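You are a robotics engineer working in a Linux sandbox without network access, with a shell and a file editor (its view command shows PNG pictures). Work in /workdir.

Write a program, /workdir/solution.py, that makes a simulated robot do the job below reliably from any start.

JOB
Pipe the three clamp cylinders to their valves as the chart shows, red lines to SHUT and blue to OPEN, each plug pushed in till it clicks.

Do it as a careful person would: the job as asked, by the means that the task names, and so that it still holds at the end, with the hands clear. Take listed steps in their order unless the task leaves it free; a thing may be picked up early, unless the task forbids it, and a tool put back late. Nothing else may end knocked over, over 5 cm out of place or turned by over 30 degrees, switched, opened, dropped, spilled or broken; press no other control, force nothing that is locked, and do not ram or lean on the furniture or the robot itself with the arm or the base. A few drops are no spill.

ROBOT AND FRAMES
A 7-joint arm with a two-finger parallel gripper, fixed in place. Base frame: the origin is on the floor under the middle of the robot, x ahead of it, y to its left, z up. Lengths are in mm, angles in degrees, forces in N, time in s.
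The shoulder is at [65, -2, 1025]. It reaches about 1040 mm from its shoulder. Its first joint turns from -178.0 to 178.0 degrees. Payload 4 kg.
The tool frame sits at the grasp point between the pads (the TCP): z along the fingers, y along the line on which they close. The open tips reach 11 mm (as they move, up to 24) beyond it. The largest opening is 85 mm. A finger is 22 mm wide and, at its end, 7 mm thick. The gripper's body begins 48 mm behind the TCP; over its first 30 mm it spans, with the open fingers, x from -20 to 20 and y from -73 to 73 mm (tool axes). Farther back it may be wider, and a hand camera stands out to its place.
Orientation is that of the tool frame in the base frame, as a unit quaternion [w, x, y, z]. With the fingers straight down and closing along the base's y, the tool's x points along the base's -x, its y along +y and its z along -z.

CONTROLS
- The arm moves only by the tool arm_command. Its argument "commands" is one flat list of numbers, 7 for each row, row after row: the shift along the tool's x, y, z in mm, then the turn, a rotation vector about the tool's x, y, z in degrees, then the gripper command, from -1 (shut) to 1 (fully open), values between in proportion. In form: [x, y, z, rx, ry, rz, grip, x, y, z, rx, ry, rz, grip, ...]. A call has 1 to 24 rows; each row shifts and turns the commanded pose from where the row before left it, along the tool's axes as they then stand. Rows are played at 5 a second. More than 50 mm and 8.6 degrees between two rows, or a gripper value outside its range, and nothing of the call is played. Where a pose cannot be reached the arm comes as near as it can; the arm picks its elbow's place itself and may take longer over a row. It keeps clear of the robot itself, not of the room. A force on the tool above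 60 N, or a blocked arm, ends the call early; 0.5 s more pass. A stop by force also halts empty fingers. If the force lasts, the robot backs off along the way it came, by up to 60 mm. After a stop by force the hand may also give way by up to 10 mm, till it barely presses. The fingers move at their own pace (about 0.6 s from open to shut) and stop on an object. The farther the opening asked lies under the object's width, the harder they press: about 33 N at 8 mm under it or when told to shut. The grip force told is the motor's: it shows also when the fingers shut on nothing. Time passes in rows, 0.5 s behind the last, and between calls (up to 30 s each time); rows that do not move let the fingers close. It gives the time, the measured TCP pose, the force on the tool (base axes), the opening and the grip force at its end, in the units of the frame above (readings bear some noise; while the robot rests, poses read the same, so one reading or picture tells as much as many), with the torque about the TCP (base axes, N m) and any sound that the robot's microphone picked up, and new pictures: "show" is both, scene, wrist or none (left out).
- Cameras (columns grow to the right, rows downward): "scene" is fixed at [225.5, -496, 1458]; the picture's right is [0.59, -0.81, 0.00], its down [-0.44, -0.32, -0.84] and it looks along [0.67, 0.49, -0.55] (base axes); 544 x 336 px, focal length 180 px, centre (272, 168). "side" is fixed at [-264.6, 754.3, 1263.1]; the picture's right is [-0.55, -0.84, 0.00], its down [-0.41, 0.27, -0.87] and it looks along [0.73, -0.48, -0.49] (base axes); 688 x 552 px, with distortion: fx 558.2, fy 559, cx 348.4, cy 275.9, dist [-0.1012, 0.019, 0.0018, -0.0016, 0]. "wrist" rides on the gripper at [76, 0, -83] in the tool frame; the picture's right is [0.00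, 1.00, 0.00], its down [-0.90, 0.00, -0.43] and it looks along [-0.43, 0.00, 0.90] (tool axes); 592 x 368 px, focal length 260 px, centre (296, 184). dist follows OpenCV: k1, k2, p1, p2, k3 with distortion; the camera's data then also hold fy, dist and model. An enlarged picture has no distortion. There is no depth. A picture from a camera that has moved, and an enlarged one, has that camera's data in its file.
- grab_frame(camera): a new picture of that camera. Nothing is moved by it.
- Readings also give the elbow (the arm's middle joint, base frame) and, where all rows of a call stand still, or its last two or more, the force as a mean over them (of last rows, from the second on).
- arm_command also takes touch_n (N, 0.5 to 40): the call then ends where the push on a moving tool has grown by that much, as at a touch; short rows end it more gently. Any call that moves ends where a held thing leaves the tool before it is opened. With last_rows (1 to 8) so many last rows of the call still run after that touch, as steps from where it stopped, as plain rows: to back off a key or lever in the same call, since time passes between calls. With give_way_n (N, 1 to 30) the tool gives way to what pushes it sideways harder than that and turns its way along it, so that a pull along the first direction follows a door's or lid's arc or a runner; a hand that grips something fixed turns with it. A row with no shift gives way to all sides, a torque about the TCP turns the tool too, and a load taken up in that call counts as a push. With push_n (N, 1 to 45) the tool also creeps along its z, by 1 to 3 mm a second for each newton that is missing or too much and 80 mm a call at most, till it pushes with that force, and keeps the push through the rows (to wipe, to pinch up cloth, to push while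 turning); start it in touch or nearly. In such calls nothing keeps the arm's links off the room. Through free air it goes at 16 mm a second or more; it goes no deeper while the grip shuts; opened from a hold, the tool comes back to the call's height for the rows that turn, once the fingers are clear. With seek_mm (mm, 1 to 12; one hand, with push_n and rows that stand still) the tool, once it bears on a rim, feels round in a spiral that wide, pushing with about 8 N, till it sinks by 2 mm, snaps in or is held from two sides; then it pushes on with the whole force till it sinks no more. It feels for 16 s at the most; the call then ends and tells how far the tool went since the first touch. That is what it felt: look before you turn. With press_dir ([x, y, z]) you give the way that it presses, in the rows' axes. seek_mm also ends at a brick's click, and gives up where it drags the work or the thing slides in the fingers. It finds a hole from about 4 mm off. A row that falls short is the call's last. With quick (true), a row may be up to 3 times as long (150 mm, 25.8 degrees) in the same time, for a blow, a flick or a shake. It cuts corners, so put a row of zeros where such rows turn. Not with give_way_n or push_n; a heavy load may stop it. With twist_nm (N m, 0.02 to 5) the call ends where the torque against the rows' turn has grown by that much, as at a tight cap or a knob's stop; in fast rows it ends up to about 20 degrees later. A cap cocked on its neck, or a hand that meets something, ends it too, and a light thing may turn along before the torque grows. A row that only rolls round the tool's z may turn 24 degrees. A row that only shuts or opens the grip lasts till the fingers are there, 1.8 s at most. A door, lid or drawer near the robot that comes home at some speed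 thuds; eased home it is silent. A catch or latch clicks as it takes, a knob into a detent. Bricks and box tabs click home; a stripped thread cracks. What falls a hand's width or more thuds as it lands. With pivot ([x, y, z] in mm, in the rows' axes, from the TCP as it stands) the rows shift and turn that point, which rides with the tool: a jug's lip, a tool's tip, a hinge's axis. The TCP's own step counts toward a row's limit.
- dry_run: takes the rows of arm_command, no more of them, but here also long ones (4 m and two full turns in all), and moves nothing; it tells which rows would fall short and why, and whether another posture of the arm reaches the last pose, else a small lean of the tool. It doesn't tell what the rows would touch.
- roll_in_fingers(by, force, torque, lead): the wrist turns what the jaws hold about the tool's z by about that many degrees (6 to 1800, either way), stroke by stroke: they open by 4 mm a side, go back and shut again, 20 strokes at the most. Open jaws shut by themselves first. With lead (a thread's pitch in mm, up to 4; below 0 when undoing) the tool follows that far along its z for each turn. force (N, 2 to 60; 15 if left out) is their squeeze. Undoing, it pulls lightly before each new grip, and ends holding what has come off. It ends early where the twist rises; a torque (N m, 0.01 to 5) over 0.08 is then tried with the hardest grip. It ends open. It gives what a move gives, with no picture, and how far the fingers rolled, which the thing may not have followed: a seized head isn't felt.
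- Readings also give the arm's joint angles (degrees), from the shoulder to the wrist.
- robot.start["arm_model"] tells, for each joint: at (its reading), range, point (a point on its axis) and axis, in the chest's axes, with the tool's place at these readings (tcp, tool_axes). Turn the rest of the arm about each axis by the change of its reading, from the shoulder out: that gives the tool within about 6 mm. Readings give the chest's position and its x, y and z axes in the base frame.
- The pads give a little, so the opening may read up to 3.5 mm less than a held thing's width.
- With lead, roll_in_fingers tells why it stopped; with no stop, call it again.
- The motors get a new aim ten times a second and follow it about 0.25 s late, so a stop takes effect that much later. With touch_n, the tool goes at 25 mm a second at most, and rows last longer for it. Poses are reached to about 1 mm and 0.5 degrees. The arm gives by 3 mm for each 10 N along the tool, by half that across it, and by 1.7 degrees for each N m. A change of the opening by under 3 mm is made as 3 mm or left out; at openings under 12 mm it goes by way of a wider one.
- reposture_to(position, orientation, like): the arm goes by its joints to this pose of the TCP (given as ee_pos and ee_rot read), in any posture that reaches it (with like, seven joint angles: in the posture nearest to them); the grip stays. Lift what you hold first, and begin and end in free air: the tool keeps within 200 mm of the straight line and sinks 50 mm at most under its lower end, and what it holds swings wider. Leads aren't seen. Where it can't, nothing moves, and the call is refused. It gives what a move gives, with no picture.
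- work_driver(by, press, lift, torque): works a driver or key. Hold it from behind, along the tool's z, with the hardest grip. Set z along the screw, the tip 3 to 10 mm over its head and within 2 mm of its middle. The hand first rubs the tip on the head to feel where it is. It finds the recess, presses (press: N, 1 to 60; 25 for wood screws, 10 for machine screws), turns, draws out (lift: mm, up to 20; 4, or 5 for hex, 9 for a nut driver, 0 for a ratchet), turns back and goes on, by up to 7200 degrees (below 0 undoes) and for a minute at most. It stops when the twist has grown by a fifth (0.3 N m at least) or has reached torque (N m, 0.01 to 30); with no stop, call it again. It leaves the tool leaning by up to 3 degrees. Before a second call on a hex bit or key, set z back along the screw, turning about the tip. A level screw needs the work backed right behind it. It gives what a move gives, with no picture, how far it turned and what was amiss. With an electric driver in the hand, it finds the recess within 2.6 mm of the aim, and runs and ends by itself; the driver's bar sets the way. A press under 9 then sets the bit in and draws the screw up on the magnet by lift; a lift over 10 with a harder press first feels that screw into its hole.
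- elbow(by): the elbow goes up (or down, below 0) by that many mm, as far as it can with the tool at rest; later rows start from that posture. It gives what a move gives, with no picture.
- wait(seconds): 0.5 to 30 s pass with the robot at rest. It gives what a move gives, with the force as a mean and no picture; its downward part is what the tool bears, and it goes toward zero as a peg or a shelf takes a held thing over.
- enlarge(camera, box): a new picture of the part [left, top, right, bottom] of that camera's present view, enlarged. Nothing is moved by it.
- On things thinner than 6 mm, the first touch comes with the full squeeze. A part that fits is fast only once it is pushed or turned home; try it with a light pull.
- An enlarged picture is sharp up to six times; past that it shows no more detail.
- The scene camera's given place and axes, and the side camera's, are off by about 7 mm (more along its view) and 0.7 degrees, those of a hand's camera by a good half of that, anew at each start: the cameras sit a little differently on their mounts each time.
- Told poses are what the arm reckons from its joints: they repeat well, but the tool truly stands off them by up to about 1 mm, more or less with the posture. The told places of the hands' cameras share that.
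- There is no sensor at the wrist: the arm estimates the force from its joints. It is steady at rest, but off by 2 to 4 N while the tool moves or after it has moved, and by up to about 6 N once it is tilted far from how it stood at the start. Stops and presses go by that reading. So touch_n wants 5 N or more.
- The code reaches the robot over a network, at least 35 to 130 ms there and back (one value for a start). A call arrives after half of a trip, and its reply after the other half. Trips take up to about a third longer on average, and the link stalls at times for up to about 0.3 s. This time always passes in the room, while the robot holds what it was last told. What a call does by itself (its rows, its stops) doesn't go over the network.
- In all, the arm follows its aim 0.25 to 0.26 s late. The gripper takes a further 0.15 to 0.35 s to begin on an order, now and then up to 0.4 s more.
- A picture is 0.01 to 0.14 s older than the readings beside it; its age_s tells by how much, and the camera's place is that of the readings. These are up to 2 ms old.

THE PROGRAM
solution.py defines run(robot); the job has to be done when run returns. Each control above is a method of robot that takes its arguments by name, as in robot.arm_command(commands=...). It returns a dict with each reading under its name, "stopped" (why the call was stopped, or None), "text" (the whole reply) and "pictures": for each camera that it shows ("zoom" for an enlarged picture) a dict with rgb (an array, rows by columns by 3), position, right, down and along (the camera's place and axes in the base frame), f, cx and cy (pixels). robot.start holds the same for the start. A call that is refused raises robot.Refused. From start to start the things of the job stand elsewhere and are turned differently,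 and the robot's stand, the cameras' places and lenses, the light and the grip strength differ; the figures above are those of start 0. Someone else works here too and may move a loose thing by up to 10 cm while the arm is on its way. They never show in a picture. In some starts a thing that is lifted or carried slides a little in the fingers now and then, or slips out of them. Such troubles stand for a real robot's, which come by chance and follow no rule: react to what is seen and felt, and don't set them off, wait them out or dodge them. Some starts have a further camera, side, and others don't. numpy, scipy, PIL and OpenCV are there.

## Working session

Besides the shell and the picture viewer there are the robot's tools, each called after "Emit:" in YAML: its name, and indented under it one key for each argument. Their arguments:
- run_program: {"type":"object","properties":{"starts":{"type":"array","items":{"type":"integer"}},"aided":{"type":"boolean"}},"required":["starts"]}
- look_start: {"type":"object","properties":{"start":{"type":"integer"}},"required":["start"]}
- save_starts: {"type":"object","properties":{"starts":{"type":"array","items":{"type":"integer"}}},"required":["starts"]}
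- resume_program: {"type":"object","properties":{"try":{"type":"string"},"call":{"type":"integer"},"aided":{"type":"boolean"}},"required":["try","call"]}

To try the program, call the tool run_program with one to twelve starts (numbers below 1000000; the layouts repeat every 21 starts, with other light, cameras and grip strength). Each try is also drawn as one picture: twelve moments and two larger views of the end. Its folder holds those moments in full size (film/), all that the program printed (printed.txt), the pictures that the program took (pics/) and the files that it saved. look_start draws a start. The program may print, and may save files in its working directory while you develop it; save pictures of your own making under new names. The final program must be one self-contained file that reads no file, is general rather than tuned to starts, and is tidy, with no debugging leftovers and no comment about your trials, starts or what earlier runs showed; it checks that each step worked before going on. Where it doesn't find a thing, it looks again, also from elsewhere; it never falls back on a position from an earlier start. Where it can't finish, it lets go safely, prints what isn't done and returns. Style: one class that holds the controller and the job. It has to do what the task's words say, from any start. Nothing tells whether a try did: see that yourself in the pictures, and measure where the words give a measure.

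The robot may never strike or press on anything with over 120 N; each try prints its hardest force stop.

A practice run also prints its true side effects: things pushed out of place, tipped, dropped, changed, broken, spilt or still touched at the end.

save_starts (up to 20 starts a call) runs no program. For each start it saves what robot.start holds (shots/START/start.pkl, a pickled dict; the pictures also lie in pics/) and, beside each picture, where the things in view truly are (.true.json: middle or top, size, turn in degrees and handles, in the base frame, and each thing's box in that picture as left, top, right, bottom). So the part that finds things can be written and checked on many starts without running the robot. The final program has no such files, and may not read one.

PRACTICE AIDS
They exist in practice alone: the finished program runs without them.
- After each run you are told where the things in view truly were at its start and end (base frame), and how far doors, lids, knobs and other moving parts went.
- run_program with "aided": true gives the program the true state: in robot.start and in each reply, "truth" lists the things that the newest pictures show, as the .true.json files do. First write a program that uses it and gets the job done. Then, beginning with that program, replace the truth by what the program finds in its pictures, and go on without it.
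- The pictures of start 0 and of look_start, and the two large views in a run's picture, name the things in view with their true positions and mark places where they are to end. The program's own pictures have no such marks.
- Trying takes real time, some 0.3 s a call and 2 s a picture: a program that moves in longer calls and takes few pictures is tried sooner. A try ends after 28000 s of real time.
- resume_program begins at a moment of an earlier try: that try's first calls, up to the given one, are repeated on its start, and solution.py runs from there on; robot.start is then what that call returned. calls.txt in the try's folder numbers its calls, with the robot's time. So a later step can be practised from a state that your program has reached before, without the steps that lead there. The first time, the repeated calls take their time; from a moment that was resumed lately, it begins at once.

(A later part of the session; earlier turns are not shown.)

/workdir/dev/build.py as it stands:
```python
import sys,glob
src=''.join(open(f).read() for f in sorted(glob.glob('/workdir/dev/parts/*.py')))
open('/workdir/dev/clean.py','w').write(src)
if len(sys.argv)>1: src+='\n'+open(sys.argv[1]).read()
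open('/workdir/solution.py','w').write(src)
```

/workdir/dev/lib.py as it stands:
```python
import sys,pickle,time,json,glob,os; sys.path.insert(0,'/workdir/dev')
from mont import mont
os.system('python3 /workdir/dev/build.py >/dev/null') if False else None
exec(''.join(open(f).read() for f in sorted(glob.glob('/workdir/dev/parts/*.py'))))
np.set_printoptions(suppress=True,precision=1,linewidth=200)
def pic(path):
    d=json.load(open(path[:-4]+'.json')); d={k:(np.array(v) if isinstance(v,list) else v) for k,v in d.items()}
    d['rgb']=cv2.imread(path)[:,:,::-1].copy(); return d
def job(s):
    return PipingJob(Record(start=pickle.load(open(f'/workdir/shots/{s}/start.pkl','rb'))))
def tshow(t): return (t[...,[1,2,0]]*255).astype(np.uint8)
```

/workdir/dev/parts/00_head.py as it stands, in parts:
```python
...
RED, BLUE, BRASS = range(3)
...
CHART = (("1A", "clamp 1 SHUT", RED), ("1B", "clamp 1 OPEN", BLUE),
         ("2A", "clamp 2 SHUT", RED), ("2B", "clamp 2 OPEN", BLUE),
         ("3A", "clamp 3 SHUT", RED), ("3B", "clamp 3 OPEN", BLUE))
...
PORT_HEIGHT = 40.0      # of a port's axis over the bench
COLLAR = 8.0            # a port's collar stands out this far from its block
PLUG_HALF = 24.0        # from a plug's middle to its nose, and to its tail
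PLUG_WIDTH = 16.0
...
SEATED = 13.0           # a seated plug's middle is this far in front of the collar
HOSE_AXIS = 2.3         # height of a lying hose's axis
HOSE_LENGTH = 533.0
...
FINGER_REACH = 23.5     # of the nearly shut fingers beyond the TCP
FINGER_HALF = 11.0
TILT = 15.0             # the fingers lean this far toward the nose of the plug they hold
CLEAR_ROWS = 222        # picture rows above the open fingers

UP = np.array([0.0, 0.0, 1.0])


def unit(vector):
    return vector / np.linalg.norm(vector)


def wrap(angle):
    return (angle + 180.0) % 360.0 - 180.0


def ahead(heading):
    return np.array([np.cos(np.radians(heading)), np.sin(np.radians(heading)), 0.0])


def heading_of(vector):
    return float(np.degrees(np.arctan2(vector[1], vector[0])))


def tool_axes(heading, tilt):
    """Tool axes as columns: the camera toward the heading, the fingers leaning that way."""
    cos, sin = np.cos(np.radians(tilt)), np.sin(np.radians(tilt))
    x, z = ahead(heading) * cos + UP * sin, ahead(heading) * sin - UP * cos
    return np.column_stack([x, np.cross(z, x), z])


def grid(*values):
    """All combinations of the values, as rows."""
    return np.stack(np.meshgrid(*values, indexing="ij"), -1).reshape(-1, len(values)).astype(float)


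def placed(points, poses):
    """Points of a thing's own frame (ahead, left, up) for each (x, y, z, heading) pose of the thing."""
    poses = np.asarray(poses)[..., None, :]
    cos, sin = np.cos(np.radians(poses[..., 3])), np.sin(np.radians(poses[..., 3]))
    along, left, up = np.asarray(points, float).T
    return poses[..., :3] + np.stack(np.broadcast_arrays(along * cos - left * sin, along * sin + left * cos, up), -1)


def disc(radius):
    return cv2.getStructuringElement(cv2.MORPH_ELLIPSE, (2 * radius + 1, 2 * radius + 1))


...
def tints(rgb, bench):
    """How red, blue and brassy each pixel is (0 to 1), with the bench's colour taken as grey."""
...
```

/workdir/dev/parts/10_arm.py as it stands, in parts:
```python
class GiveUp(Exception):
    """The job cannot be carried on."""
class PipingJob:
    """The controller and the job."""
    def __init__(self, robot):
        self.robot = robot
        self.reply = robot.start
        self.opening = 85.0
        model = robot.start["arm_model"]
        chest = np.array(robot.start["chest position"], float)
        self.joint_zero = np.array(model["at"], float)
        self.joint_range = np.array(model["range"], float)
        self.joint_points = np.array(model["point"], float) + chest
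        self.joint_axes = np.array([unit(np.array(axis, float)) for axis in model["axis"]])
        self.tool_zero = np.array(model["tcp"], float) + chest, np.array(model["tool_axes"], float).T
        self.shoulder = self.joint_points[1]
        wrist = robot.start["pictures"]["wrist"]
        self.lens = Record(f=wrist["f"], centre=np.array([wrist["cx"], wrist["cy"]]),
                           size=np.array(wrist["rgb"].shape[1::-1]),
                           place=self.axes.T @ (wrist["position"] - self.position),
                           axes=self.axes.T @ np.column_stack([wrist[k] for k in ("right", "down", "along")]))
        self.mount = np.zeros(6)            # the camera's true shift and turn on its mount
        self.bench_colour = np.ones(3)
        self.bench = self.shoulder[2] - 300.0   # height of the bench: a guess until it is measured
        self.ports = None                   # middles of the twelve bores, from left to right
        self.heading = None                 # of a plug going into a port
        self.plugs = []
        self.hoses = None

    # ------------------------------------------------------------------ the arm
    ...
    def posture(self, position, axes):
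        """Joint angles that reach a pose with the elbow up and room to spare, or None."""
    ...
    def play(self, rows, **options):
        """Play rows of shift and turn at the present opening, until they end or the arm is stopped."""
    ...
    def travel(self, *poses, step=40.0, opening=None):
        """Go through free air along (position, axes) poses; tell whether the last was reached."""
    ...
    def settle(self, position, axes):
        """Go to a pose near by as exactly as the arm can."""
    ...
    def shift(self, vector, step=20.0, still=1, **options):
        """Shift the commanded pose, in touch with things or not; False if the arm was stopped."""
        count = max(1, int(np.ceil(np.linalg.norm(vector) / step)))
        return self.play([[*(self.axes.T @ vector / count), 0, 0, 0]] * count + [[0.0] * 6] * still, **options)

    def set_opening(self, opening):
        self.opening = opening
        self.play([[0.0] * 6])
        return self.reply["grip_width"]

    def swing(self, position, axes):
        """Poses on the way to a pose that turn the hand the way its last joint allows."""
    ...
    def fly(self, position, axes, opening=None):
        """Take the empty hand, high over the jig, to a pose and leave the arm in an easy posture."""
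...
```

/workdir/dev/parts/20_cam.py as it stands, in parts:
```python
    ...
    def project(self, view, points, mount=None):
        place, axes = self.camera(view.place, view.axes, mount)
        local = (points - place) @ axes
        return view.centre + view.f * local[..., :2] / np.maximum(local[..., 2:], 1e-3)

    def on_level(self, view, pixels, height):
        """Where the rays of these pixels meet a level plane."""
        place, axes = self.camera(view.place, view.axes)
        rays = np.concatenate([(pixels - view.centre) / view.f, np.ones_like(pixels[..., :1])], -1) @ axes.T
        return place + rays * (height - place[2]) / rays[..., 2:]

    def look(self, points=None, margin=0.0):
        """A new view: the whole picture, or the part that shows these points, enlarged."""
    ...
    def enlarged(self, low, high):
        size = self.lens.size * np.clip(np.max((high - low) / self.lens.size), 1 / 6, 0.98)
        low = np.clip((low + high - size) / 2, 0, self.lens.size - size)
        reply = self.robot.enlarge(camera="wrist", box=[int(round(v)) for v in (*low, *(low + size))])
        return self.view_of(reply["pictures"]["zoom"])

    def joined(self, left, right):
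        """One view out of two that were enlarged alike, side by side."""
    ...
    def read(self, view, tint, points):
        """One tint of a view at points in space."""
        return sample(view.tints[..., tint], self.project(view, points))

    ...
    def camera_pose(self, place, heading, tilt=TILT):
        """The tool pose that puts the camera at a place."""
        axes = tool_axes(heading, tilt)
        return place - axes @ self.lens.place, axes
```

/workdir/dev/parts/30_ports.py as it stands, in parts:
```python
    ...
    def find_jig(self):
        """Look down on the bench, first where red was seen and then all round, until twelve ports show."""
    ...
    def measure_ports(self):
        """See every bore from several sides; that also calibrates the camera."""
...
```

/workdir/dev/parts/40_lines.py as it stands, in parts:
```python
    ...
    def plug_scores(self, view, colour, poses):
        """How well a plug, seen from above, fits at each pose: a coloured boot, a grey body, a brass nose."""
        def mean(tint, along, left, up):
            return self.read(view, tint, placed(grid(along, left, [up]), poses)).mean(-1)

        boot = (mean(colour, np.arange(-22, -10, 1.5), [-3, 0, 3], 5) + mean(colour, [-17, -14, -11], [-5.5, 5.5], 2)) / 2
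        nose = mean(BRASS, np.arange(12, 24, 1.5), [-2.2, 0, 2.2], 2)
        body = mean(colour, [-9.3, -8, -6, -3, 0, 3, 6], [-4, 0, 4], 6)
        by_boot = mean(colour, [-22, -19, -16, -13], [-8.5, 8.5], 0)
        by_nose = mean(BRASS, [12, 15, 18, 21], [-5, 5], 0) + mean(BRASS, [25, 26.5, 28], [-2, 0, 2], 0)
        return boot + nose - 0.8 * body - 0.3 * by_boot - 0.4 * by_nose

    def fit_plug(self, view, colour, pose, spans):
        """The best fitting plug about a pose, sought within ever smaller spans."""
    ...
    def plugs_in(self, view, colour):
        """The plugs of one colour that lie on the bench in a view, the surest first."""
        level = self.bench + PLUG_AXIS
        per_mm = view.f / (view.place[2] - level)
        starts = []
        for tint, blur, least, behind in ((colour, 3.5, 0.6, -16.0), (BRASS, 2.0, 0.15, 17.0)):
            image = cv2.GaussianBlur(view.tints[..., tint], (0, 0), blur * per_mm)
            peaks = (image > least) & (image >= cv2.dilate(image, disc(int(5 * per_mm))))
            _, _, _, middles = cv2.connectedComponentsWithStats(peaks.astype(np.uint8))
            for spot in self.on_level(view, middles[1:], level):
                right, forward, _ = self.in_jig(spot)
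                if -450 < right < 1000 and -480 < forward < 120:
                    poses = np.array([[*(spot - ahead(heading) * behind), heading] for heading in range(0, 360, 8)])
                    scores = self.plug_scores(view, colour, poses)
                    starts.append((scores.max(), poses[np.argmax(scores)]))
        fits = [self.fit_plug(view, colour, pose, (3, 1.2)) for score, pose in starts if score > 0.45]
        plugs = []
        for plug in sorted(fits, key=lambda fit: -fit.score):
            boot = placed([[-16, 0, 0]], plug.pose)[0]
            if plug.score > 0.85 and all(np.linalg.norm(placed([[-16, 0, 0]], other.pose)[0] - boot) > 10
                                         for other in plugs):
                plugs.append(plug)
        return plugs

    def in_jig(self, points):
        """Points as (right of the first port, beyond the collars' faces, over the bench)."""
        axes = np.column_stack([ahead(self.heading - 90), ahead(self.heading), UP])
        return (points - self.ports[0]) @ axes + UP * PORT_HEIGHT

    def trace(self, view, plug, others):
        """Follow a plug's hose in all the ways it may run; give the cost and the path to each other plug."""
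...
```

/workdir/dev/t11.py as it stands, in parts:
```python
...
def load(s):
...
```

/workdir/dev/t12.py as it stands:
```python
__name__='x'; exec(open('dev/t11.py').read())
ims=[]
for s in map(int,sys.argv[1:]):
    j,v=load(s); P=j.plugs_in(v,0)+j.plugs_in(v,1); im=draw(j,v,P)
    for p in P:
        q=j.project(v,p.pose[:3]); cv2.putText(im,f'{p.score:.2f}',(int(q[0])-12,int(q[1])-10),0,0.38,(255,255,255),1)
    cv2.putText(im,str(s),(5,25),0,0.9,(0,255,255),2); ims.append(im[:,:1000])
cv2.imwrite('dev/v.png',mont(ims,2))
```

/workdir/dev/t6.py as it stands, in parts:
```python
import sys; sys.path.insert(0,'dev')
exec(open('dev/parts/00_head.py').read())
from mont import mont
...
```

View /workdir/dev/v.png

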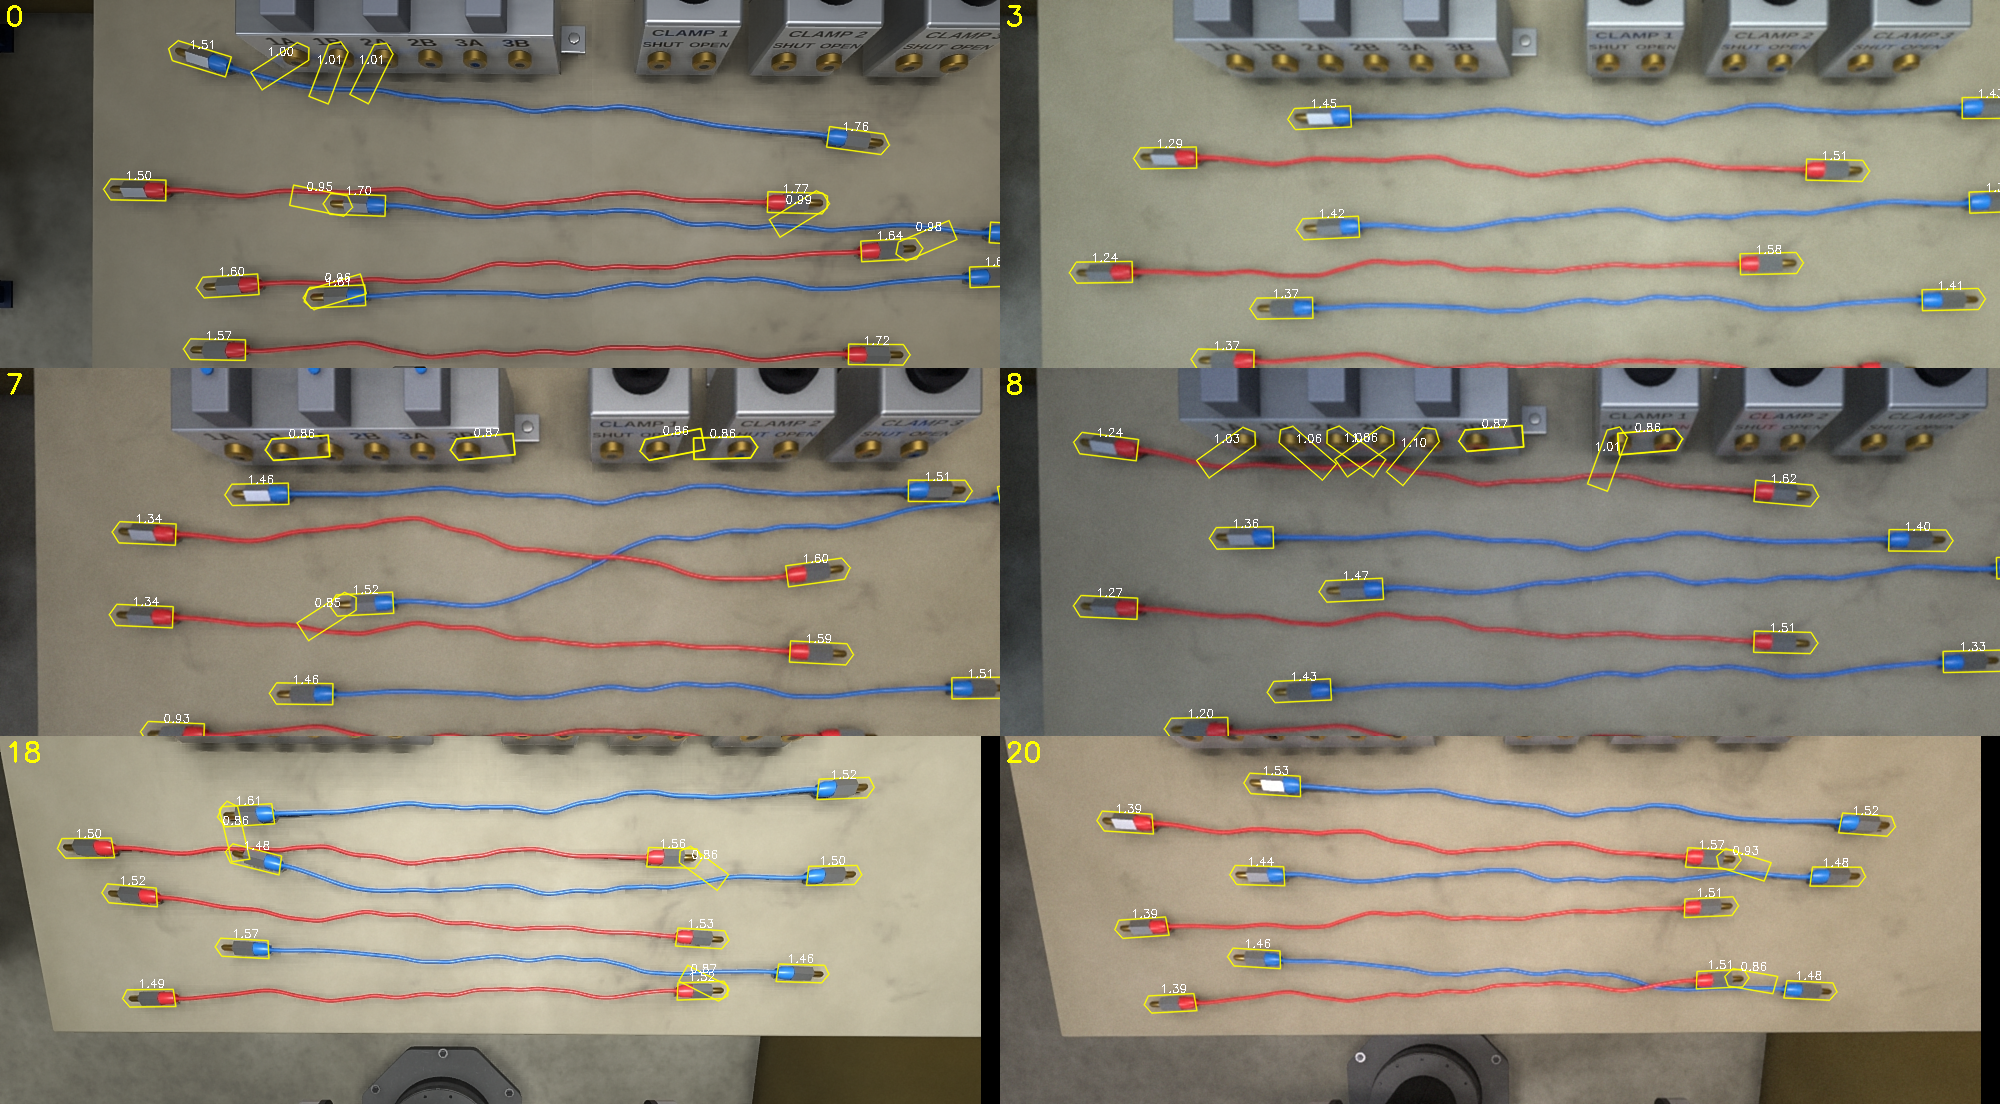

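```bash
cd /workdir; python3 - <<'E'
p='dev/parts/40_lines.py'; s=open(p).read()
s=s.replace("return boot + nose - 0.8 * body","return boot * (1 + nose) - 0.8 * body")
s=s.replace("if score > 0.45]","if score > 0.4]").replace("plug.score > 0.85 and","plug.score > 0.8 and")
s+='''    def seated_plug(self, port):
        pose = np.array([*(self.ports[port] - ahead(self.heading) * SEATED), self.heading])
        return Record(colour=CHART[port % 6][2], pose=pose, port=port)

    def is_seated(self, view, plug):
        """Whether a plug that seems to lie on the bench is really one that sticks in a port."""
        boots = [placed([[-16, 0, 0]], self.seated_plug(port).pose)[0] for port in self.plugged]
        seen = self.project(view, placed([[-16, 0, 0]], plug.pose)[0])
        return any(np.linalg.norm(self.project(view, boot) - seen) < 11 * view.f / np.linalg.norm(boot - view.place)
                   for boot in boots)

    def lines_in(self, view, ends):
        """Pair plugs of one colour; a line's margin tells how much worse the best pairing without it is."""
        traces = {}
        for i, end in enumerate(ends):
            rest = [k for k in range(len(ends)) if k != i]
            if rest:
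                traces.update(zip([(i, k) for k in rest], self.trace(view, end, [ends[k] for k in rest])))

        def pairings(rest):
            if not rest:
                yield 0.0, ()
                return
            first, others = rest[0], rest[1:]
            for cost, pairs in pairings(others):
                yield cost + 25.0, pairs
            for other in others:
                if ends[first].port is None or ends[other].port is None:
                    for cost, pairs in pairings([k for k in others if k != other]):
                        yield cost + min(traces[first, other][0], traces[other, first][0]), (*pairs, (first, other))

        ranked = sorted(pairings(list(range(len(ends)))))
        lines = []
        for pair in ranked[0][1]:
            margin = next(cost for cost, pairs in ranked if pair not in pairs) - ranked[0][0]
            a, b = min(pair, pair[::-1], key=lambda way: traces[way][0])
            lines.append(Record(ends=(ends[a], ends[b]), path=traces[a, b][1], margin=margin))
        return lines

    def survey(self, station=0):
        """Look over the bench from above and find the lines that are not yet piped."""
        right, forward, height = SURVEY_STATIONS[station % len(SURVEY_STATIONS)]
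        place = self.ports[0] + ahead(self.heading - 90) * right + ahead(self.heading) * forward \\
            + UP * (height - PORT_HEIGHT)
        if not self.fly(*self.camera_pose(place, self.heading), opening=85.0):
            return None
        width, rows = self.lens.size[0], CLEAR_ROWS
        tile = rows * width / self.lens.size[1]
        view = self.joined(self.enlarged(np.array([0, 0]), np.array([tile, rows])),
                           self.enlarged(np.array([width - tile, 0]), np.array([width, rows])))
        scene = Record(view=view, plugs=[], lines=[])
        for colour in (RED, BLUE):
            filled = [port for port in self.plugged if CHART[port % 6][2] == colour]
            loose = [plug for plug in self.plugs_in(view, colour) if not self.is_seated(view, plug)][:7 - len(filled)]
            halves = [self.seated_plug(port) for port in filled if (port + 6) % 12 not in self.plugged]
            scene.plugs += loose
            scene.lines += self.lines_in(view, halves + loose)
        scene.hoses = self.hoses_in(view)
        return scene

    def hoses_in(self, view):
        """The points of the bench that look covered by a hose or a boot."""
        stride = max(1, int(view.f / (view.place[2] - self.bench)))
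        rows, columns = np.nonzero(view.tints[::stride, ::stride, :2].max(-1) > 0.5)
        return self.on_level(view, stride * np.column_stack([columns, rows]).astype(float), self.bench + HOSE_AXIS + 1)

'''
open(p,'w').write(s)
p='dev/parts/00_head.py'; s=open(p).read()
s=s.replace("CLEAR_ROWS = 222        # picture rows above the open fingers\n","""CLEAR_ROWS = 222        # picture rows above the open fingers
GRIP_OPENING = 23.0     # about a plug
PINCH_OPENING = 14.0    # about a hose

# Camera places for a survey: right of the first port, beyond the collars, over the bench.
SURVEY_STATIONS = ((245, -145, 455), (330, -170, 500), (130, -170, 500), (245, -110, 560))
""")
s=s.replace('''def disc(radius):''','''def relative(points, pose):
    """Points as (ahead, left) of an (x, y, z, heading) pose."""
    return (points - pose[:3]) @ np.column_stack([ahead(pose[3]), ahead(pose[3] + 90)])


def disc(radius):''')
open(p,'w').write(s)
p='dev/parts/10_arm.py'; s=open(p).read()
s=s.replace("""        self.plugs = []
        self.hoses = None
""","""        self.plugged = set()                # ports that hold a plug
        self.work_area = None               # part of the bench where the plugs were first seen
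        self.mishaps = []                   # where a grip went wrong, and which kind of grip
""")
open(p,'w').write(s)
E
cat > dev/parts/50_plan.py <<'E'
    # ------------------------------------------------------------------ choosing grips

    def hand_pose(self, pose, tilt, tips):
        """The tool pose that has the fingers about an (x, y, z, heading) place, their lowest edge at a height."""
        axes = tool_axes(pose[3], tilt)
        middle = np.array([pose[0], pose[1], self.bench + tips + FINGER_HALF * axes[2, 0]])
        return middle - axes[:, 2] * FINGER_REACH + ahead(pose[3]) * 2.0 * np.sign(tilt), axes

    def jig_gap(self, position, axes, opening):
        """The least distance between the hand and the jig, its chart and the plugs in it."""
        half = opening / 2
        outline = ((FINGER_REACH, 11, half + 7), (12, 11, half + 13.5), (-4, 11, half + 13.5), (-20, 12, half + 13.5),
                   (-27, 16, half + 32), (-37, 18, half + 38), (-47, 20, half + 44), (-58, 20, 62), (-69, 20, 68),
                   (-90, 40, 68), (-115, 45, 68))
        hand = np.vstack([grid([-x, 0, x], np.linspace(-y, y, 7), [z]) for z, x, y in outline]
                         + [grid([62, 82, 102], [-17, 0, 17], [-74, -115])])
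        points = self.in_jig(position + hand @ axes.T)[:, None]
        spots = self.in_jig(self.ports)[:, 0]
        boxes = [(spots[0] - 36, spots[5] + 36, COLLAR, 72), (spots[0] - 10, spots[5] + 10, COLLAR + 8, 100),
                 (spots[0] - 62, spots[5] + 62, COLLAR + 12, 12), (spots[0] - 60, spots[11] + 60, 90, 265)]
        for middle in (spots[6::2] + spots[7::2]) / 2:
            boxes += [(middle - 37, middle + 37, COLLAR, 101), (middle - 16, middle + 16, COLLAR + 22, 142)]
        boxes += [(spot - 10, spot + 10, -40 if port in self.plugged else 0, PORT_HEIGHT + 10)
                  for port, spot in enumerate(spots)]
        left, right, front, top = np.array(boxes).T
        outside = [np.maximum(left - points[..., 0], points[..., 0] - right), front - points[..., 1], points[..., 2] - top]
        return np.linalg.norm(np.maximum(outside, 0), axis=0).min()

    def can_take(self, pose, tilt, opening):
        """Whether the arm reaches a grip at the bench and the hand fits in beside the jig."""
        position, axes = self.hand_pose(pose, tilt, 0.0)
        return self.jig_gap(position, axes, opening) > 3 and self.posture(position, axes) is not None \
            and self.posture(position + UP * 60, axes) is not None

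    def bodies(self, plugs, but=None):
        """Points that cover the lying plugs."""
        outline = np.vstack([grid(np.arange(-22, 11, 4), [-7, 0, 7], [0]), grid([14, 19, 24], [-3, 3], [0])])
        poses = [plug.pose for plug in plugs if plug is not but]
        return placed(outline, poses).reshape(-1, 3) if poses else np.zeros((0, 3))

    def grips_for(self, plug, hoses, bodies):
        """Which grips suit a plug as it lies: "firm" to plug it in, "light" over the hoses beside it."""
        def count(points, along, aside):
            local = relative(points, plug.pose)
            return np.sum((local[:, 0] > along[0]) & (local[:, 0] < along[1])
                          & (np.abs(local[:, 1]) >= aside[0]) & (np.abs(local[:, 1]) < aside[1]))

        reach = GRIP_OPENING / 2 + 8
        if count(bodies, (-14, 14), (0, reach + 1)) or count(hoses, (-4, 12), (0, 5)) > 6:
            return []
        grips = []
        crowding = count(hoses, (-14, 14), (10.5, reach)) + count(hoses, (-5, 25), (0, 10.5))
        if crowding < 4 and self.can_take(plug.pose, TILT, GRIP_OPENING):
            grips.append("firm")
        if self.can_take(plug.pose, 0, GRIP_OPENING):
            grips.append("light")
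        return [grip for grip in grips if self.mishaps_at(plug.pose, grip) < 2]

    def mishaps_at(self, pose, grip):
        return sum(kind == grip and np.linalg.norm(place[:2] - pose[:2]) < 12 for place, kind in self.mishaps)

    def room_at(self, poses, clutter):
        """Free room about a plug laid at each pose, up to what a firm grip needs with some to spare."""
        outline = grid([-22, -11, 0, 11, 22], [0], [0])
        gaps = clutter.query(placed(outline, poses)[..., :2])[0] + np.array([12, 0, 0, 0, 8])
        right, forward, _ = self.in_jig(poses[:, :3]).T
        low, high = self.work_area
        on_bench = (right > low[0]) & (right < high[0]) & (forward > low[1]) & (forward < high[1])
        return np.where(on_bench, np.minimum(gaps.min(-1), 36), -np.inf)

    def clutter_about(self, scene, plug, path):
        """A search tree of all that lies on the bench, but for a plug and the stretch of hose that moves with it."""
        own = cKDTree(np.vstack([path, self.bodies([plug])])[:, :2]).query(scene.hoses[:, :2])[0] < 4.5
        return cKDTree(np.vstack([scene.hoses[~own], self.bodies(scene.plugs, plug), self.ports])[:, :2])

    def slack_for(self, places, length, mate):
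        """Whether so much hose reaches from these places to the line's other plug, where that is fixed."""
        if mate.port is None:
            return np.ones(len(places), bool)
        return np.linalg.norm(places - placed([[-PLUG_HALF, 0, 0]], mate.pose), axis=1) < length - 25

    def free_place(self, scene, plug, mate, path):
        """A pose near by where a plug can be gripped firmly, or None."""
        steps = np.arange(-150, 151, 10)
        poses = plug.pose + grid(steps, steps, [0], [0, -20, 20, -45, 45])
        moves = poses - plug.pose
        worth = self.room_at(poses, self.clutter_about(scene, plug, path[:12])) \
            - 0.05 * np.linalg.norm(moves[:, :2], axis=1) - 0.06 * np.abs(moves[:, 3])
        worth[~self.slack_for(placed([[-PLUG_HALF, 0, 0]], poses)[:, 0], HOSE_LENGTH, mate)] = -np.inf
        worth[np.linalg.norm(moves[:, :2], axis=1) < 15] = -np.inf
        for index in np.argsort(-worth)[:400]:
            pose = poses[index]
            if worth[index] > 12 and self.can_take(pose, TILT, GRIP_OPENING + 16) and self.can_take(pose, 0, GRIP_OPENING):
                return pose
        return None

    def best_tug(self, scene, plug, mate, path):
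        """Where to pinch a plug's hose and which way to pull it, so that the plug comes to lie free."""
        pulls = np.array([ahead(heading) * length for heading in range(0, 360, 15) for length in (45, 80, 120, 170)])
        whole = cKDTree(path[:, :2])
        foreign = np.vstack([scene.hoses[whole.query(scene.hoses[:, :2])[0] > 5.5], self.bodies(scene.plugs)])
        tugs = []
        for index in range(6, len(path) - 6, 2):
            length = np.linalg.norm(np.diff(path[:index + 1], axis=0), axis=1).sum()
            pinch = np.array([*path[index], heading_of(path[index - 2] - path[index + 2])])
            beside = np.abs(relative(foreign, pinch))
            own = np.abs(relative(path, pinch))
            if np.any((beside[:, 0] < 15) & (beside[:, 1] < PINCH_OPENING / 2 + 10)) or self.mishaps_at(pinch, "pinch") \
                    or np.any((own[:, 0] < 13) & (own[:, 1] > 3.5) & (own[:, 1] < 18)):
                continue
            holds = [(turn, tilt) for tilt in (8, 20) for turn in (0, 180)
                     if self.can_take(pinch + [0, 0, 0, turn], tilt, PINCH_OPENING)]
            if not holds:
                continue
            tails = np.tile(path[0], (len(pulls), 1))
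            for part in np.linspace(0.05, 1, 20):
                toward = path[index] + pulls * part - tails
                distance = np.linalg.norm(toward, axis=1, keepdims=True)
                tails += toward * np.maximum(1 - length / distance, 0)
            poses = np.column_stack([tails - toward / distance * PLUG_HALF, np.degrees(np.arctan2(-toward[:, 1], -toward[:, 0]))])
            worth = self.room_at(poses, self.clutter_about(scene, plug, path[:index + 8])) \
                - 0.03 * np.linalg.norm(pulls, axis=1) - 0.04 * length
            goals = self.in_jig(path[index] + pulls)
            usable = self.slack_for(path[index] + pulls, HOSE_LENGTH - length, mate) \
                & (np.linalg.norm(tails - path[0], axis=1) > 25) & (goals[:, 1] > self.work_area[0][1] - 10) \
                & (goals[:, 0] > self.work_area[0][0]) & np.isfinite(worth)
            turn, tilt = holds[0]
            tugs += [Record(worth=worth[k], pinch=pinch + [0, 0, 0, turn], tilt=tilt, pull=pulls[k], rest=poses[k],
                            colour=plug.colour) for k in np.flatnonzero(usable)]
        for tug in sorted(tugs, key=lambda tug: -tug.worth)[:1500]:
            if self.can_take(tug.rest, TILT, GRIP_OPENING + 20) \
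                    and self.can_take(tug.pinch + [*tug.pull, 0], tug.tilt, PINCH_OPENING):
                return tug
        return None

E
cat > dev/parts/60_act.py <<'E'
    # ------------------------------------------------------------------ handling

    def rise(self, height=170.0):
        """Take the TCP straight up to at least this height over the bench."""
        self.shift(UP * max(5.0, self.bench + height - self.position[2]), step=35)

    def hover(self, pose, tilt, opening):
        """Bring the camera over a place on the bench, the hand turned to grip there, and look closely."""
        place = np.array([pose[0], pose[1], self.bench + 190]) + ahead(pose[3]) * (35 - 2.2 * tilt)
        position, axes = self.camera_pose(place, pose[3], tilt)
        while self.jig_gap(position, axes, opening) < 8:
            position = position + UP * 10
        above = position + UP * max(0.0, self.bench + 190 - position[2])
        if not self.travel(*self.swing(above, axes), (position, axes), step=45, opening=opening):
            return None
        return self.look(pose[:3], 45)

    def lower(self, pose, tilt, tips):
        """Lower the fingers about a place till their tips are at a height, or with none on the bench."""
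        position, axes = self.hand_pose(pose, tilt, 0.0)
        across = np.array([*position[:2], self.position[2]])
        if not self.travel((across, axes), (position + UP * 24, axes)) or not self.settle(position + UP * 20, axes):
            return False
        if tips:
            stopped = not self.shift(UP * (position[2] + tips - self.position[2]), step=3, touch_n=7)
            return not stopped or self.position[2] < position[2] + tips + 1.5
        self.touch_down(position[2])
        if not -3 < self.position[2] - position[2] < 2.6:
            return False
        self.shift(UP * 1.2)
        return True

    def touch_down(self, height, doubt=4.0):
        """Sink until the fingertips touch, slowly near the height where the TCP should be then."""
        way = self.axes.T @ -UP
        fast = max(1, int((self.position[2] - height - doubt) / 4))
        rows = [[*(way * 4), 0, 0, 0]] * fast + [[*(way * 1.5), 0, 0, 0]] * int(doubt * 1.5 + 4)
        return not self.play(rows, touch_n=6)

    def feel_bench(self, scene):
        """Touch a bare spot of the bench, and correct all heights by what is felt."""
        spots = self.ports[0] + grid(np.arange(100, 420, 10), np.arange(-200, -70, 5), [0]) \
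            @ np.array([ahead(self.heading - 90), ahead(self.heading), UP])
        room = cKDTree(np.vstack([scene.hoses, self.bodies(scene.plugs)])[:, :2]).query(spots[:, :2])[0]
        for index in np.argsort(-room)[::25][:4]:
            pose = np.array([*spots[index], self.heading])
            view = self.hover(pose, TILT, 0.0)
            if view is None or np.any(np.linalg.norm(relative(self.hoses_in(view), pose) + [8, 0], axis=1) < 14):
                continue
            position, axes = self.hand_pose(pose, TILT, 0.0)
            touched = self.travel((position + UP * 40, axes), (position + UP * 15, axes)) and self.touch_down(position[2], 9)
            error = self.position[2] - position[2]
            self.rise()
            if touched and abs(error) < 9:
                self.bench += error
                self.ports[:, 2] += error
                self.mount[:3] += (axes @ self.lens.axes).T @ UP * error
                return
        raise GiveUp("the bench's height could not be felt")

    def take(self, scene, plug, grip):
        """Grip a plug, if a close look shows that it still lies there and that the grip suits."""
        tilt = TILT if grip == "firm" else 0.0
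        view = self.hover(plug.pose, tilt, GRIP_OPENING)
        seen = view and self.fit_plug(view, plug.colour, plug.pose, (6, 3, 1.2, 0.5))
        if not seen or seen.score < 0.9 \
                or grip not in self.grips_for(seen, self.hoses_in(view), self.bodies(scene.plugs, plug)):
            self.mishaps.append((plug.pose, grip))
            return False
        if self.lower(seen.pose, tilt, 0.0 if grip == "firm" else 4.8):
            width = self.set_opening(0.0)
            if (13.3 if grip == "firm" else 11.0) < width < PLUG_WIDTH + (1.0 if grip == "firm" else 3.0):
                return True
            self.set_opening(GRIP_OPENING)
        self.mishaps.append((plug.pose, grip))
        return False

    def lay_down(self, pose, tilt, tips):
        """Carry the held plug to a pose on the bench and let it go."""
        position, axes = self.hand_pose(pose, tilt, tips)
        self.shift(UP * max(2.0, position[2] + 24 - self.position[2]))
        self.travel(*self.swing(np.array([*position[:2], self.position[2]]), axes), (position + UP * 12, axes), step=25)
        self.shift(UP * (position[2] + 0.5 - self.position[2]), step=3, touch_n=7)
        self.set_opening(GRIP_OPENING)

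    def pull_hose(self, tug):
        """Pinch a hose, draw it along just over the other lines and let it go."""
        view = self.hover(tug.pinch, tug.tilt, PINCH_OPENING)
        if view is not None:
            local = relative(self.hoses_in(view), tug.pinch)
            local = local[(np.abs(local[:, 0]) < 13) & (np.abs(local[:, 1]) < 20)]
            aside = np.median(local[:, 1]) if len(local) > 30 else np.inf
            if abs(aside) < 6 and np.sum((np.abs(local[:, 1] - aside) > 6.5) & (np.abs(local[:, 1] - aside) < 15)) < 8:
                pinch = tug.pinch + [*(ahead(tug.pinch[3] + 90) * aside), 0]
                if self.lower(pinch, tug.tilt, 0.0) and 1.0 < self.set_opening(0.0) < 7:
                    self.shift(UP * 17)
                    self.shift(tug.pull, step=15, touch_n=12)
                    self.shift(-UP * 8)
                    self.set_opening(PINCH_OPENING + 4)
                    return
                self.set_opening(PINCH_OPENING + 4)
        self.mishaps.append((tug.pinch, "pinch"))

    def nose_in_hand(self):
        """The tip of the held plug's nose in the tool's frame, taking the plug to be level, or None."""
        tip = self.position + self.axes @ HELD_NOSE
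        view = self.look(tip - self.axes @ HELD_AXIS * 16, 24)
        self.in_hand_view = view
        forward = self.axes @ HELD_AXIS
        left = np.cross(UP, forward)
        alongs, asides = np.arange(-22, 10, 0.1), np.arange(-7, 7.01, 0.25)
        brass = self.read(view, BRASS, tip + alongs[:, None, None] * forward + asides[:, None] * left) > 0.4
        wide = brass.sum(1) * 0.25 > 2.5
        runs = np.flatnonzero(np.diff(np.r_[False, wide, False])).reshape(-1, 2)
        runs = [run for run in runs if 40 < run[1] - run[0] < 200]
        if not runs:
            return None
        first, last = runs[0]
        aside = np.mean(np.broadcast_to(asides, brass.shape)[first:last][brass[first:last]])
        return self.axes.T @ (tip + forward * alongs[last - 1] + left * aside - self.position)

    def carry(self, port, mate):
        """Lift the held plug and bring it before a port, so that its hose bows away from the jig."""
        forward, axes = ahead(self.heading), tool_axes(self.heading, TILT)
        goal = self.ports[port] - forward * 22 - axes @ HELD_NOSE
        start = self.position
        toward = unit((mate.pose[:3] - start) * [1, 1, 0])
        lifted = start + UP * 65 + toward * 15
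        clear = lifted - forward * max(0.0, self.in_jig(lifted)[1] + 120)
        before = goal - forward * 45 + UP * 32
        turning = self.swing(clear + (before - clear) * 0.35, axes)
        return self.travel((start + UP * 25, self.axes), (lifted, self.axes), *turning, (before, axes),
                           (goal - forward * 12 + UP * 6, axes), (goal, axes), step=25)

    def push_home(self, port, nose):
        """Push the held plug into a port, feeling about for the bore; tell whether it has latched."""
        forward, left, axes = ahead(self.heading), ahead(self.heading + 90), tool_axes(self.heading, TILT)
        home = PLUG_HALF - SEATED

        def depth():
            return (self.position + axes @ nose - self.ports[port]) @ forward

        for aside, up in ((0, 0), (0, 2.2), (0, -2.2), (2.2, 0), (-2.2, 0), (0, 4.2), (0, -4.2)):
            mouth = self.ports[port] + left * aside + UP * up - axes @ nose
            if not self.settle(mouth - forward * 4, axes):
                return False
            self.shift(forward * (home + 13), step=2, still=0, touch_n=11)
            if depth() > home - 6:
                break
            self.shift(-forward * (depth() + 5))
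        else:
            return False
        for force in (19, 25):
            self.shift(forward * 20, step=2, still=0, touch_n=force)
            reached = depth()
            self.shift(-forward * 5.5, step=2)
            latched = reached > home - 2.5 and reached - depth() < 2.2
            if latched:
                self.shift(forward * 4.0, step=2)
                return True
        self.shift(-forward * (depth() + 12), step=4)
        return False

    def plug_in(self, scene, plug, mate, port):
        """Take a plug to its port and push it home; if that fails, lay it down again."""
        if not self.take(scene, plug, "firm"):
            return
        gripped = self.nose_in_hand()
        carried = self.carry(port, mate)
        if self.reply["grip_width"] < 10:
            return
        nose = self.nose_in_hand()
        steady = gripped is not None and nose is not None and np.linalg.norm(nose - gripped) < 2.5
        if carried and steady and self.push_home(port, nose):
            self.set_opening(GRIP_OPENING)
            self.shift(-self.axes[:, 2] * 50)
            self.plugged.add(port)
            self.look(self.ports[port] - ahead(self.heading) * 15, 35)
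            return
        self.travel((self.position - ahead(self.heading) * 50 + UP * 30, self.axes))
        self.lay_down(plug.pose, TILT, 1.5)

E
cat > dev/parts/70_job.py <<'E'
    # ------------------------------------------------------------------ the job

    def tasks_in(self, scene):
        """(plug, its mate, the hose from it, its port) for what may be done next, the most urgent first."""
        tasks = []
        for line in scene.lines:
            (plug, mate), path = line.ends, line.path
            if plug.port is not None or (mate.port is None and self.in_jig(path[0])[0] > self.in_jig(path[-1])[0]):
                plug, mate, path = mate, plug, path[::-1]
            if mate.port is not None:
                port = (mate.port + 6) % 12
            else:
                port = next((port for port, (_, _, colour) in enumerate(CHART)
                             if colour == plug.colour and not {port, port + 6} & self.plugged), None)
            if port is not None:
                urgency = 1000 * (mate.port is not None) + self.in_jig(path)[:, 1].mean()
                tasks.append(Record(plug=plug, mate=mate, path=path, port=port, margin=line.margin, urgency=urgency))
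        return sorted(tasks, key=lambda task: -task.urgency)

    def work_on(self, scene, task):
        """Plug a task's plug in, or bring it to lie where it can be gripped; False if neither can be tried."""
        plug, mate, path = task.plug, task.mate, task.path
        grips = self.grips_for(plug, scene.hoses, self.bodies(scene.plugs, plug))
        if "firm" in grips and task.margin > 5:
            self.plug_in(scene, plug, mate, task.port)
            return True
        place = self.free_place(scene, plug, mate, path) if "light" in grips else None
        if place is not None:
            if self.take(scene, plug, "light"):
                self.lay_down(place, 0.0, 4.8)
            return True
        tug = self.best_tug(scene, plug, mate, path)
        if tug is not None:
            self.pull_hose(tug)
        return tug is not None

    def pipe(self):
        self.find_jig()
        self.measure_ports()
        scene = self.survey()
        spots = self.in_jig(np.array([plug.pose[:3] for plug in scene.plugs]))[:, :2]
        self.work_area = spots.min(0) + [15, 5], np.array([spots[:, 0].max() + 30, -60])
        self.feel_bench(scene)
        idle = 0
        for _ in range(70):
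            if len(self.plugged) == 12:
                return
            scene = self.survey(idle)
            worked = scene is not None and any(self.work_on(scene, task) for task in self.tasks_in(scene))
            idle = 0 if worked else idle + 1
            if idle > len(SURVEY_STATIONS):
                raise GiveUp("no plug that is left can be seen and gripped")
            self.rise()
        raise GiveUp("too many tries failed")

    def run(self):
        try:
            self.pipe()
        except GiveUp as reason:
            print(f"Stopped: {reason}.")
        self.survey()
        for port, (valve, clamp, _) in enumerate(CHART):
            if not {port, port + 6} <= self.plugged:
                print(f"Not done: {valve} to {clamp}.")


def run(robot):
    PipingJob(robot).run()
E
python3 - <<'E'
p='/workdir/dev/parts/00_head.py'; s=open(p).read()
s=s.replace("UP = np.array([0.0, 0.0, 1.0])\n","""UP = np.array([0.0, 0.0, 1.0])
HELD_AXIS = np.array([np.cos(np.radians(TILT)), 0.0, np.sin(np.radians(TILT))])     # of a firmly held plug,
HELD_NOSE = np.array([-0.8, 0.0, 20.4]) + PLUG_HALF * HELD_AXIS                     # in the tool's frame
""")
open(p,'w').write(s)
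E
cat > dev/h_full.py <<'E'

# ---- development harness
import pickle, time, traceback
np.set_printoptions(suppress=True,precision=1,linewidth=250)
def run(robot):
    j=PipingJob(robot); log=open('log.txt','w',buffering=1); N=dict(call=0,depth=0,sv=0); ev=[]
    class Proxy:
        start=robot.start; Refused=robot.Refused
        def __getattr__(s,name):
            def f(**kw):
                N['call']+=1; r=getattr(robot,name)(**kw)
                if r.get('truth'): N['truth']=r['truth']
                if 'ee_pos' in r:
                    p=np.array(r['ee_pos']); q=j.in_jig(p) if j.ports is not None else p
                    F=np.array(r['wrist_force']); F=np.array([F@ahead(j.heading-90),F@ahead(j.heading),F[2]]) if j.ports is not None else F
                    extra=[x for x in r['text'].split('\n') if x.split(':')[0] not in ('mean force','clock','ee_pos','ee_rot','wrist_force','moment','grip_width','gripper_force','joint angles','elbow','chest position','chest axes',"joints allow a turn about the tool's z of")]
                    print('  '*N['depth'],f"#{N['call']}",name[:4],len(kw.get('commands',[]))//7,{k:v for k,v in kw.items() if k in('touch_n',)} or '',q,'F',F,'w',r['grip_width'],'t',r['clock'],np.round(r['joint angles']).astype(int),(r['stopped'] or '')[:60],' '.join(extra)[:140] if not r['stopped'] else '',file=log)
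                elif 'truth' in r and j.ports is not None:
                    T=[t for t in r['truth'] if 'plug' in t['name']]
                    if T:
                        t=min(T,key=lambda t:np.linalg.norm(t['centre']-j.position))
                        if np.linalg.norm(t['centre']-j.position)<110: print('  '*N['depth'],f"#{N['call']} truth",j.in_jig(np.array(t['centre'])),t['yaw'],t['tilt'],'in tool',j.axes.T@(t['centre']-j.position),file=log)
                return r
            return f
    j.robot=Proxy()
    def short(x):
        if isinstance(x,Record):
            if hasattr(x,'lines'): return 'scene'
            if hasattr(x,'rgb'): return 'view'
            if hasattr(x,'plug'): return f'task {short(x.plug)}->{x.port} m{x.margin:.0f}'
            if hasattr(x,'pose'): return f"{'RB'[x.colour]}{short(x.pose)}"+(f's{x.score:.2f}' if hasattr(x,'score') else f'p{x.port}')
            if hasattr(x,'pinch'): return f'tug {short(x.pinch)} pull {j.in_jig(j.ports[0]+x.pull)[:2]} rest {short(x.rest)} w{x.worth:.0f}'
        if isinstance(x,np.ndarray):
            if x.shape==(4,): return str(np.r_[j.in_jig(x[:3])[:2],wrap(x[3]-j.heading)])
            return str(x) if x.size<7 else '..'
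        return str(x)[:40]
    def wrapm(name,tag=None):
        f=getattr(j,name)
        def g(*a,**k):
            print('  '*N['depth'],'>',name,*[short(x) for x in a],f"(#{N['call']})",file=log); N['depth']+=1; t=time.process_time()
            if name=='survey': pickle.dump({k:getattr(j,k) for k in ('mount','bench','ports','heading','bench_colour','plugged','work_area','mishaps')},open(f"state{N['call']}.pkl",'wb')); c0=N['call']
            try: r=f(*a,**k)
            finally: N['depth']-=1
            print('  '*N['depth'],'<',name,short(r),f'{time.process_time()-t:.1f}s',file=log)
            if tag: ev.append(tag(a,r))
            if name=='survey' and r is not None:
                v=r.view; im=v.rgb[:,:,::-1].copy()
                for l in r.lines:
                    cv2.polylines(im,[np.int32(j.project(v,l.path)*16)],False,(0,255,0),1,cv2.LINE_AA,4)
                    print('  '*N['depth'],'  line',short(l.ends[0]),short(l.ends[1]),f'm{l.margin:.0f} L{np.linalg.norm(np.diff(l.path,axis=0),axis=1).sum():.0f}',file=log)
                for p in r.plugs: cv2.polylines(im,[np.int32(j.project(v,placed([[-24,-9,0],[24,-9,0],[30,0,0],[24,9,0],[-24,9,0]],p.pose))*16)],True,(0,255,255),1,cv2.LINE_AA,4)
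                cv2.imwrite(f"sv{N['sv']:02d}_{c0}.jpg",im)
                pickle.dump(dict(view={k:x for k,x in vars(v).items() if k!='tints'},state=f'state{c0}.pkl'),open(f"sv{N['sv']:02d}.pkl",'wb')); N['sv']+=1
            return r
        setattr(j,name,g)
    for n in ('survey','feel_bench','work_on','free_place','best_tug','nose_in_hand','carry','plug_in','lower','lay_down','grips_for','measure_ports'): wrapm(n)
    wrapm('take',lambda a,r:a[2][0]+('' if r else '!')); wrapm('push_home',lambda a,r:f'P{a[0]}'+('' if r else '!')); wrapm('pull_hose',lambda a,r:'tug')
    for n in ('rake','put_back','unplug'):
        if hasattr(j,n): wrapm(n,lambda a,r,n=n:n)
    try:
        if 'RESUME' in globals():
            vars(j).update(RESUME); j.find_jig=j.measure_ports=lambda:None; j.feel_bench=lambda s:None
        j.run()
    except Exception: print(traceback.format_exc()[-700:])
    print(' '.join(ev)); print('mount',j.mount,'bench',j.bench,file=log)
E
python3 dev/build.py dev/h_full.py; cat > dev/t13.py <<'E'
__name__='x'; exec(open('dev/t11.py').read())
for s in [12,14,15,16,18,20,0,1,4,8,11]:
    j,v=load(s); j.fly=lambda *a,**k:True; j.enlarged=lambda *a:None; j.joined=lambda *a:v
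    t=time.time(); sc=j.survey()
    spots = j.in_jig(np.array([plug.pose[:3] for plug in sc.plugs]))[:, :2]; j.work_area = spots.min(0) + [15, 5], np.array([spots[:, 0].max() + 30, -60])
    out=[]
    for k in j.tasks_in(sc):
        for p,m,pa in ((k.plug,k.mate,k.path),(k.mate,k.plug,k.path[::-1])):
            g=j.grips_for(p,sc.hoses,j.bodies(sc.plugs,p))
            out.append('F' if 'firm' in g else ('l' if j.free_place(sc,p,m,pa) is not None else 'l?') if g else 't' if j.best_tug(sc,p,m,pa) else '?')
        out.append(f'm{k.margin:.0f} |')
    print(s,len(sc.plugs),round(min(p.score for p in sc.plugs),2),*out,round(time.time()-t,1))
E
python3 dev/t13.py
```

```text
12 13 1.11 l t m15 | t t m46 | l l m42 | l F m45 | F t m41 | l F m47 | 3.9
14 12 1.48 l ? m48 | t l m47 | l l m45 | t l m47 | l l m46 | l F m47 | 3.7
15 12 1.47 t t m47 | t l m48 | F t m47 | l F m48 | F l m47 | l l m47 | 4.3
16 12 1.45 l t m47 | l F m47 | t t m46 | t l m48 | l l m46 | l F m48 | 4.0
18 12 1.44 l ? m41 | t F m43 | l l m29 | t F m39 | F l m25 | l l m38 | 4.2
20 12 1.38 t t m46 | l l m48 | F t m43 | l F m46 | F l m35 | l l m45 | 3.5
0 12 1.49 ? t m48 | t l m48 | l t m47 | l l m48 | l l m46 | l F m48 | 3.4
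1 12 1.49 l ? m29 | ? ? m46 | F t m47 | t F m49 | l l m48 | l l m48 | 4.4
4 13 0.84 ? ? m45 | l F m48 | t l m47 | t F m40 | l t m15 | l t m47 | 5.6
8 11 1.13 t ? m48 | l l m46 | F t m45 | t F m47 | l l m45 | 4.4
11 12 1.31 F ? m47 | t F m45 | t l m47 | l l m43 | l t m47 | t F m48 | 5.0
```

```bash
cd /workdir; python3 - <<'E'
p='dev/parts/50_plan.py'; s=open(p).read()
a=s.index("    def grips_for"); b=s.index("    def mishaps_at")
s=s[:a]+'''    def without(self, view, hoses, plug):
        """Hose points of a view, less those that are a plug's own boot."""
        boot = grid(np.arange(-25, -8, 2), [0], [0])[:, None] + 6.75 * np.array(
            [[0, np.cos(angle), np.sin(angle)] for angle in np.radians(range(0, 360, 20))])
        outline = self.on_level(view, self.project(view, placed(boot.reshape(-1, 3), plug.pose)), self.bench + HOSE_AXIS + 1)
        return hoses[cKDTree(outline).query(hoses)[0] > 2.6]

    def grips_for(self, plug, view, hoses, bodies):
        """Which grips suit a plug as it lies: "firm" to plug it in, "light" over the hoses beside it."""
        def count(points, along, aside):
            local = relative(points, plug.pose)
            return np.sum((local[:, 0] > along[0]) & (local[:, 0] < along[1]) & (np.abs(local[:, 1]) < aside))

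        def covered(along, up):
            spots = placed(grid(along, [0], [up]), plug.pose)
            return np.maximum(self.read(view, RED, spots), self.read(view, BLUE, spots)).max() > 0.5

        reach = GRIP_OPENING / 2 + 8
        if count(bodies, (-14, 14), reach + 1) or covered(np.arange(-6, 11), 7.5):
            return []
        grips = []
        if count(self.without(view, hoses, plug), (-14, 14), reach) < 4 and not covered(np.arange(11, 25), 4.5) \\
                and self.can_take(plug.pose, TILT, GRIP_OPENING):
            grips.append("firm")
        if self.can_take(plug.pose, 0, GRIP_OPENING):
            grips.append("light")
        return [grip for grip in grips if self.mishaps_at(plug.pose, grip) < 2]

'''+s[b:]
s=s.replace('''        own = cKDTree(np.vstack([path, self.bodies([plug])])[:, :2]).query(scene.hoses[:, :2])[0] < 4.5
        return cKDTree(np.vstack([scene.hoses[~own], self.bodies(scene.plugs, plug), self.ports])[:, :2])''','''        hoses = self.without(scene.view, scene.hoses, plug)
        others = hoses[cKDTree(path).query(hoses)[0] > 5]
        return cKDTree(np.vstack([others, self.bodies(scene.plugs, plug), self.ports])[:, :2])''')
s=s.replace('''            worth = self.room_at(poses, self.clutter_about(scene, plug, path[:index + 8])) \\''','''            worth = self.room_at(poses, self.clutter_about(scene, plug, path[:index + 8])) \\''')
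open(p,'w').write(s)
p='dev/parts/60_act.py'; s=open(p).read()
s=s.replace("self.grips_for(seen, self.hoses_in(view),","self.grips_for(seen, view, self.hoses_in(view),")
open(p,'w').write(s)
p='dev/parts/70_job.py'; s=open(p).read()
s=s.replace("self.grips_for(plug, scene.hoses,","self.grips_for(plug, scene.view, scene.hoses,")
open(p,'w').write(s)
E
sed -i 's/grips_for(p,sc.hoses/grips_for(p,sc.view,sc.hoses/' dev/t13.py; python3 dev/t13.py; python3 dev/build.py dev/h_full.py; python3 dev/t12.py 12 14 16 1 4 15
```

```text
12 13 1.11 F t m15 | t t m46 | l F m42 | F F m45 | F F m41 | F F m47 | 3.4
14 12 1.48 F ? m48 | F l m47 | l F m45 | F l m47 | l F m46 | F F m47 | 3.2
15 12 1.47 t t m47 | F l m48 | F F m47 | F F m48 | F F m47 | F l m47 | 4.2
16 12 1.45 F t m47 | l F m47 | t F m46 | F l m48 | F F m46 | F F m48 | 3.5
18 12 1.44 l ? m41 | F F m43 | l F m29 | F F m39 | F F m25 | F l m38 | 3.1
20 12 1.38 t F m46 | F l m48 | F F m43 | F F m46 | F F m35 | F l m45 | 3.2
0 12 1.49 F t m48 | F l m48 | l F m47 | F l m48 | l F m46 | F F m48 | 3.1
1 12 1.49 F ? m29 | ? ? m46 | F F m47 | F F m49 | l F m48 | F l m48 | 3.1
4 13 0.84 ? ? m45 | F F m48 | F l m47 | F F m40 | l F m15 | F t m47 | 4.5
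8 11 1.13 F ? m48 | F F m46 | F F m45 | F F m47 | F F m45 | 2.6
11 12 1.31 F ? m47 | F F m45 | F l m47 | F l m43 | l F m47 | F F m48 | 3.1
```

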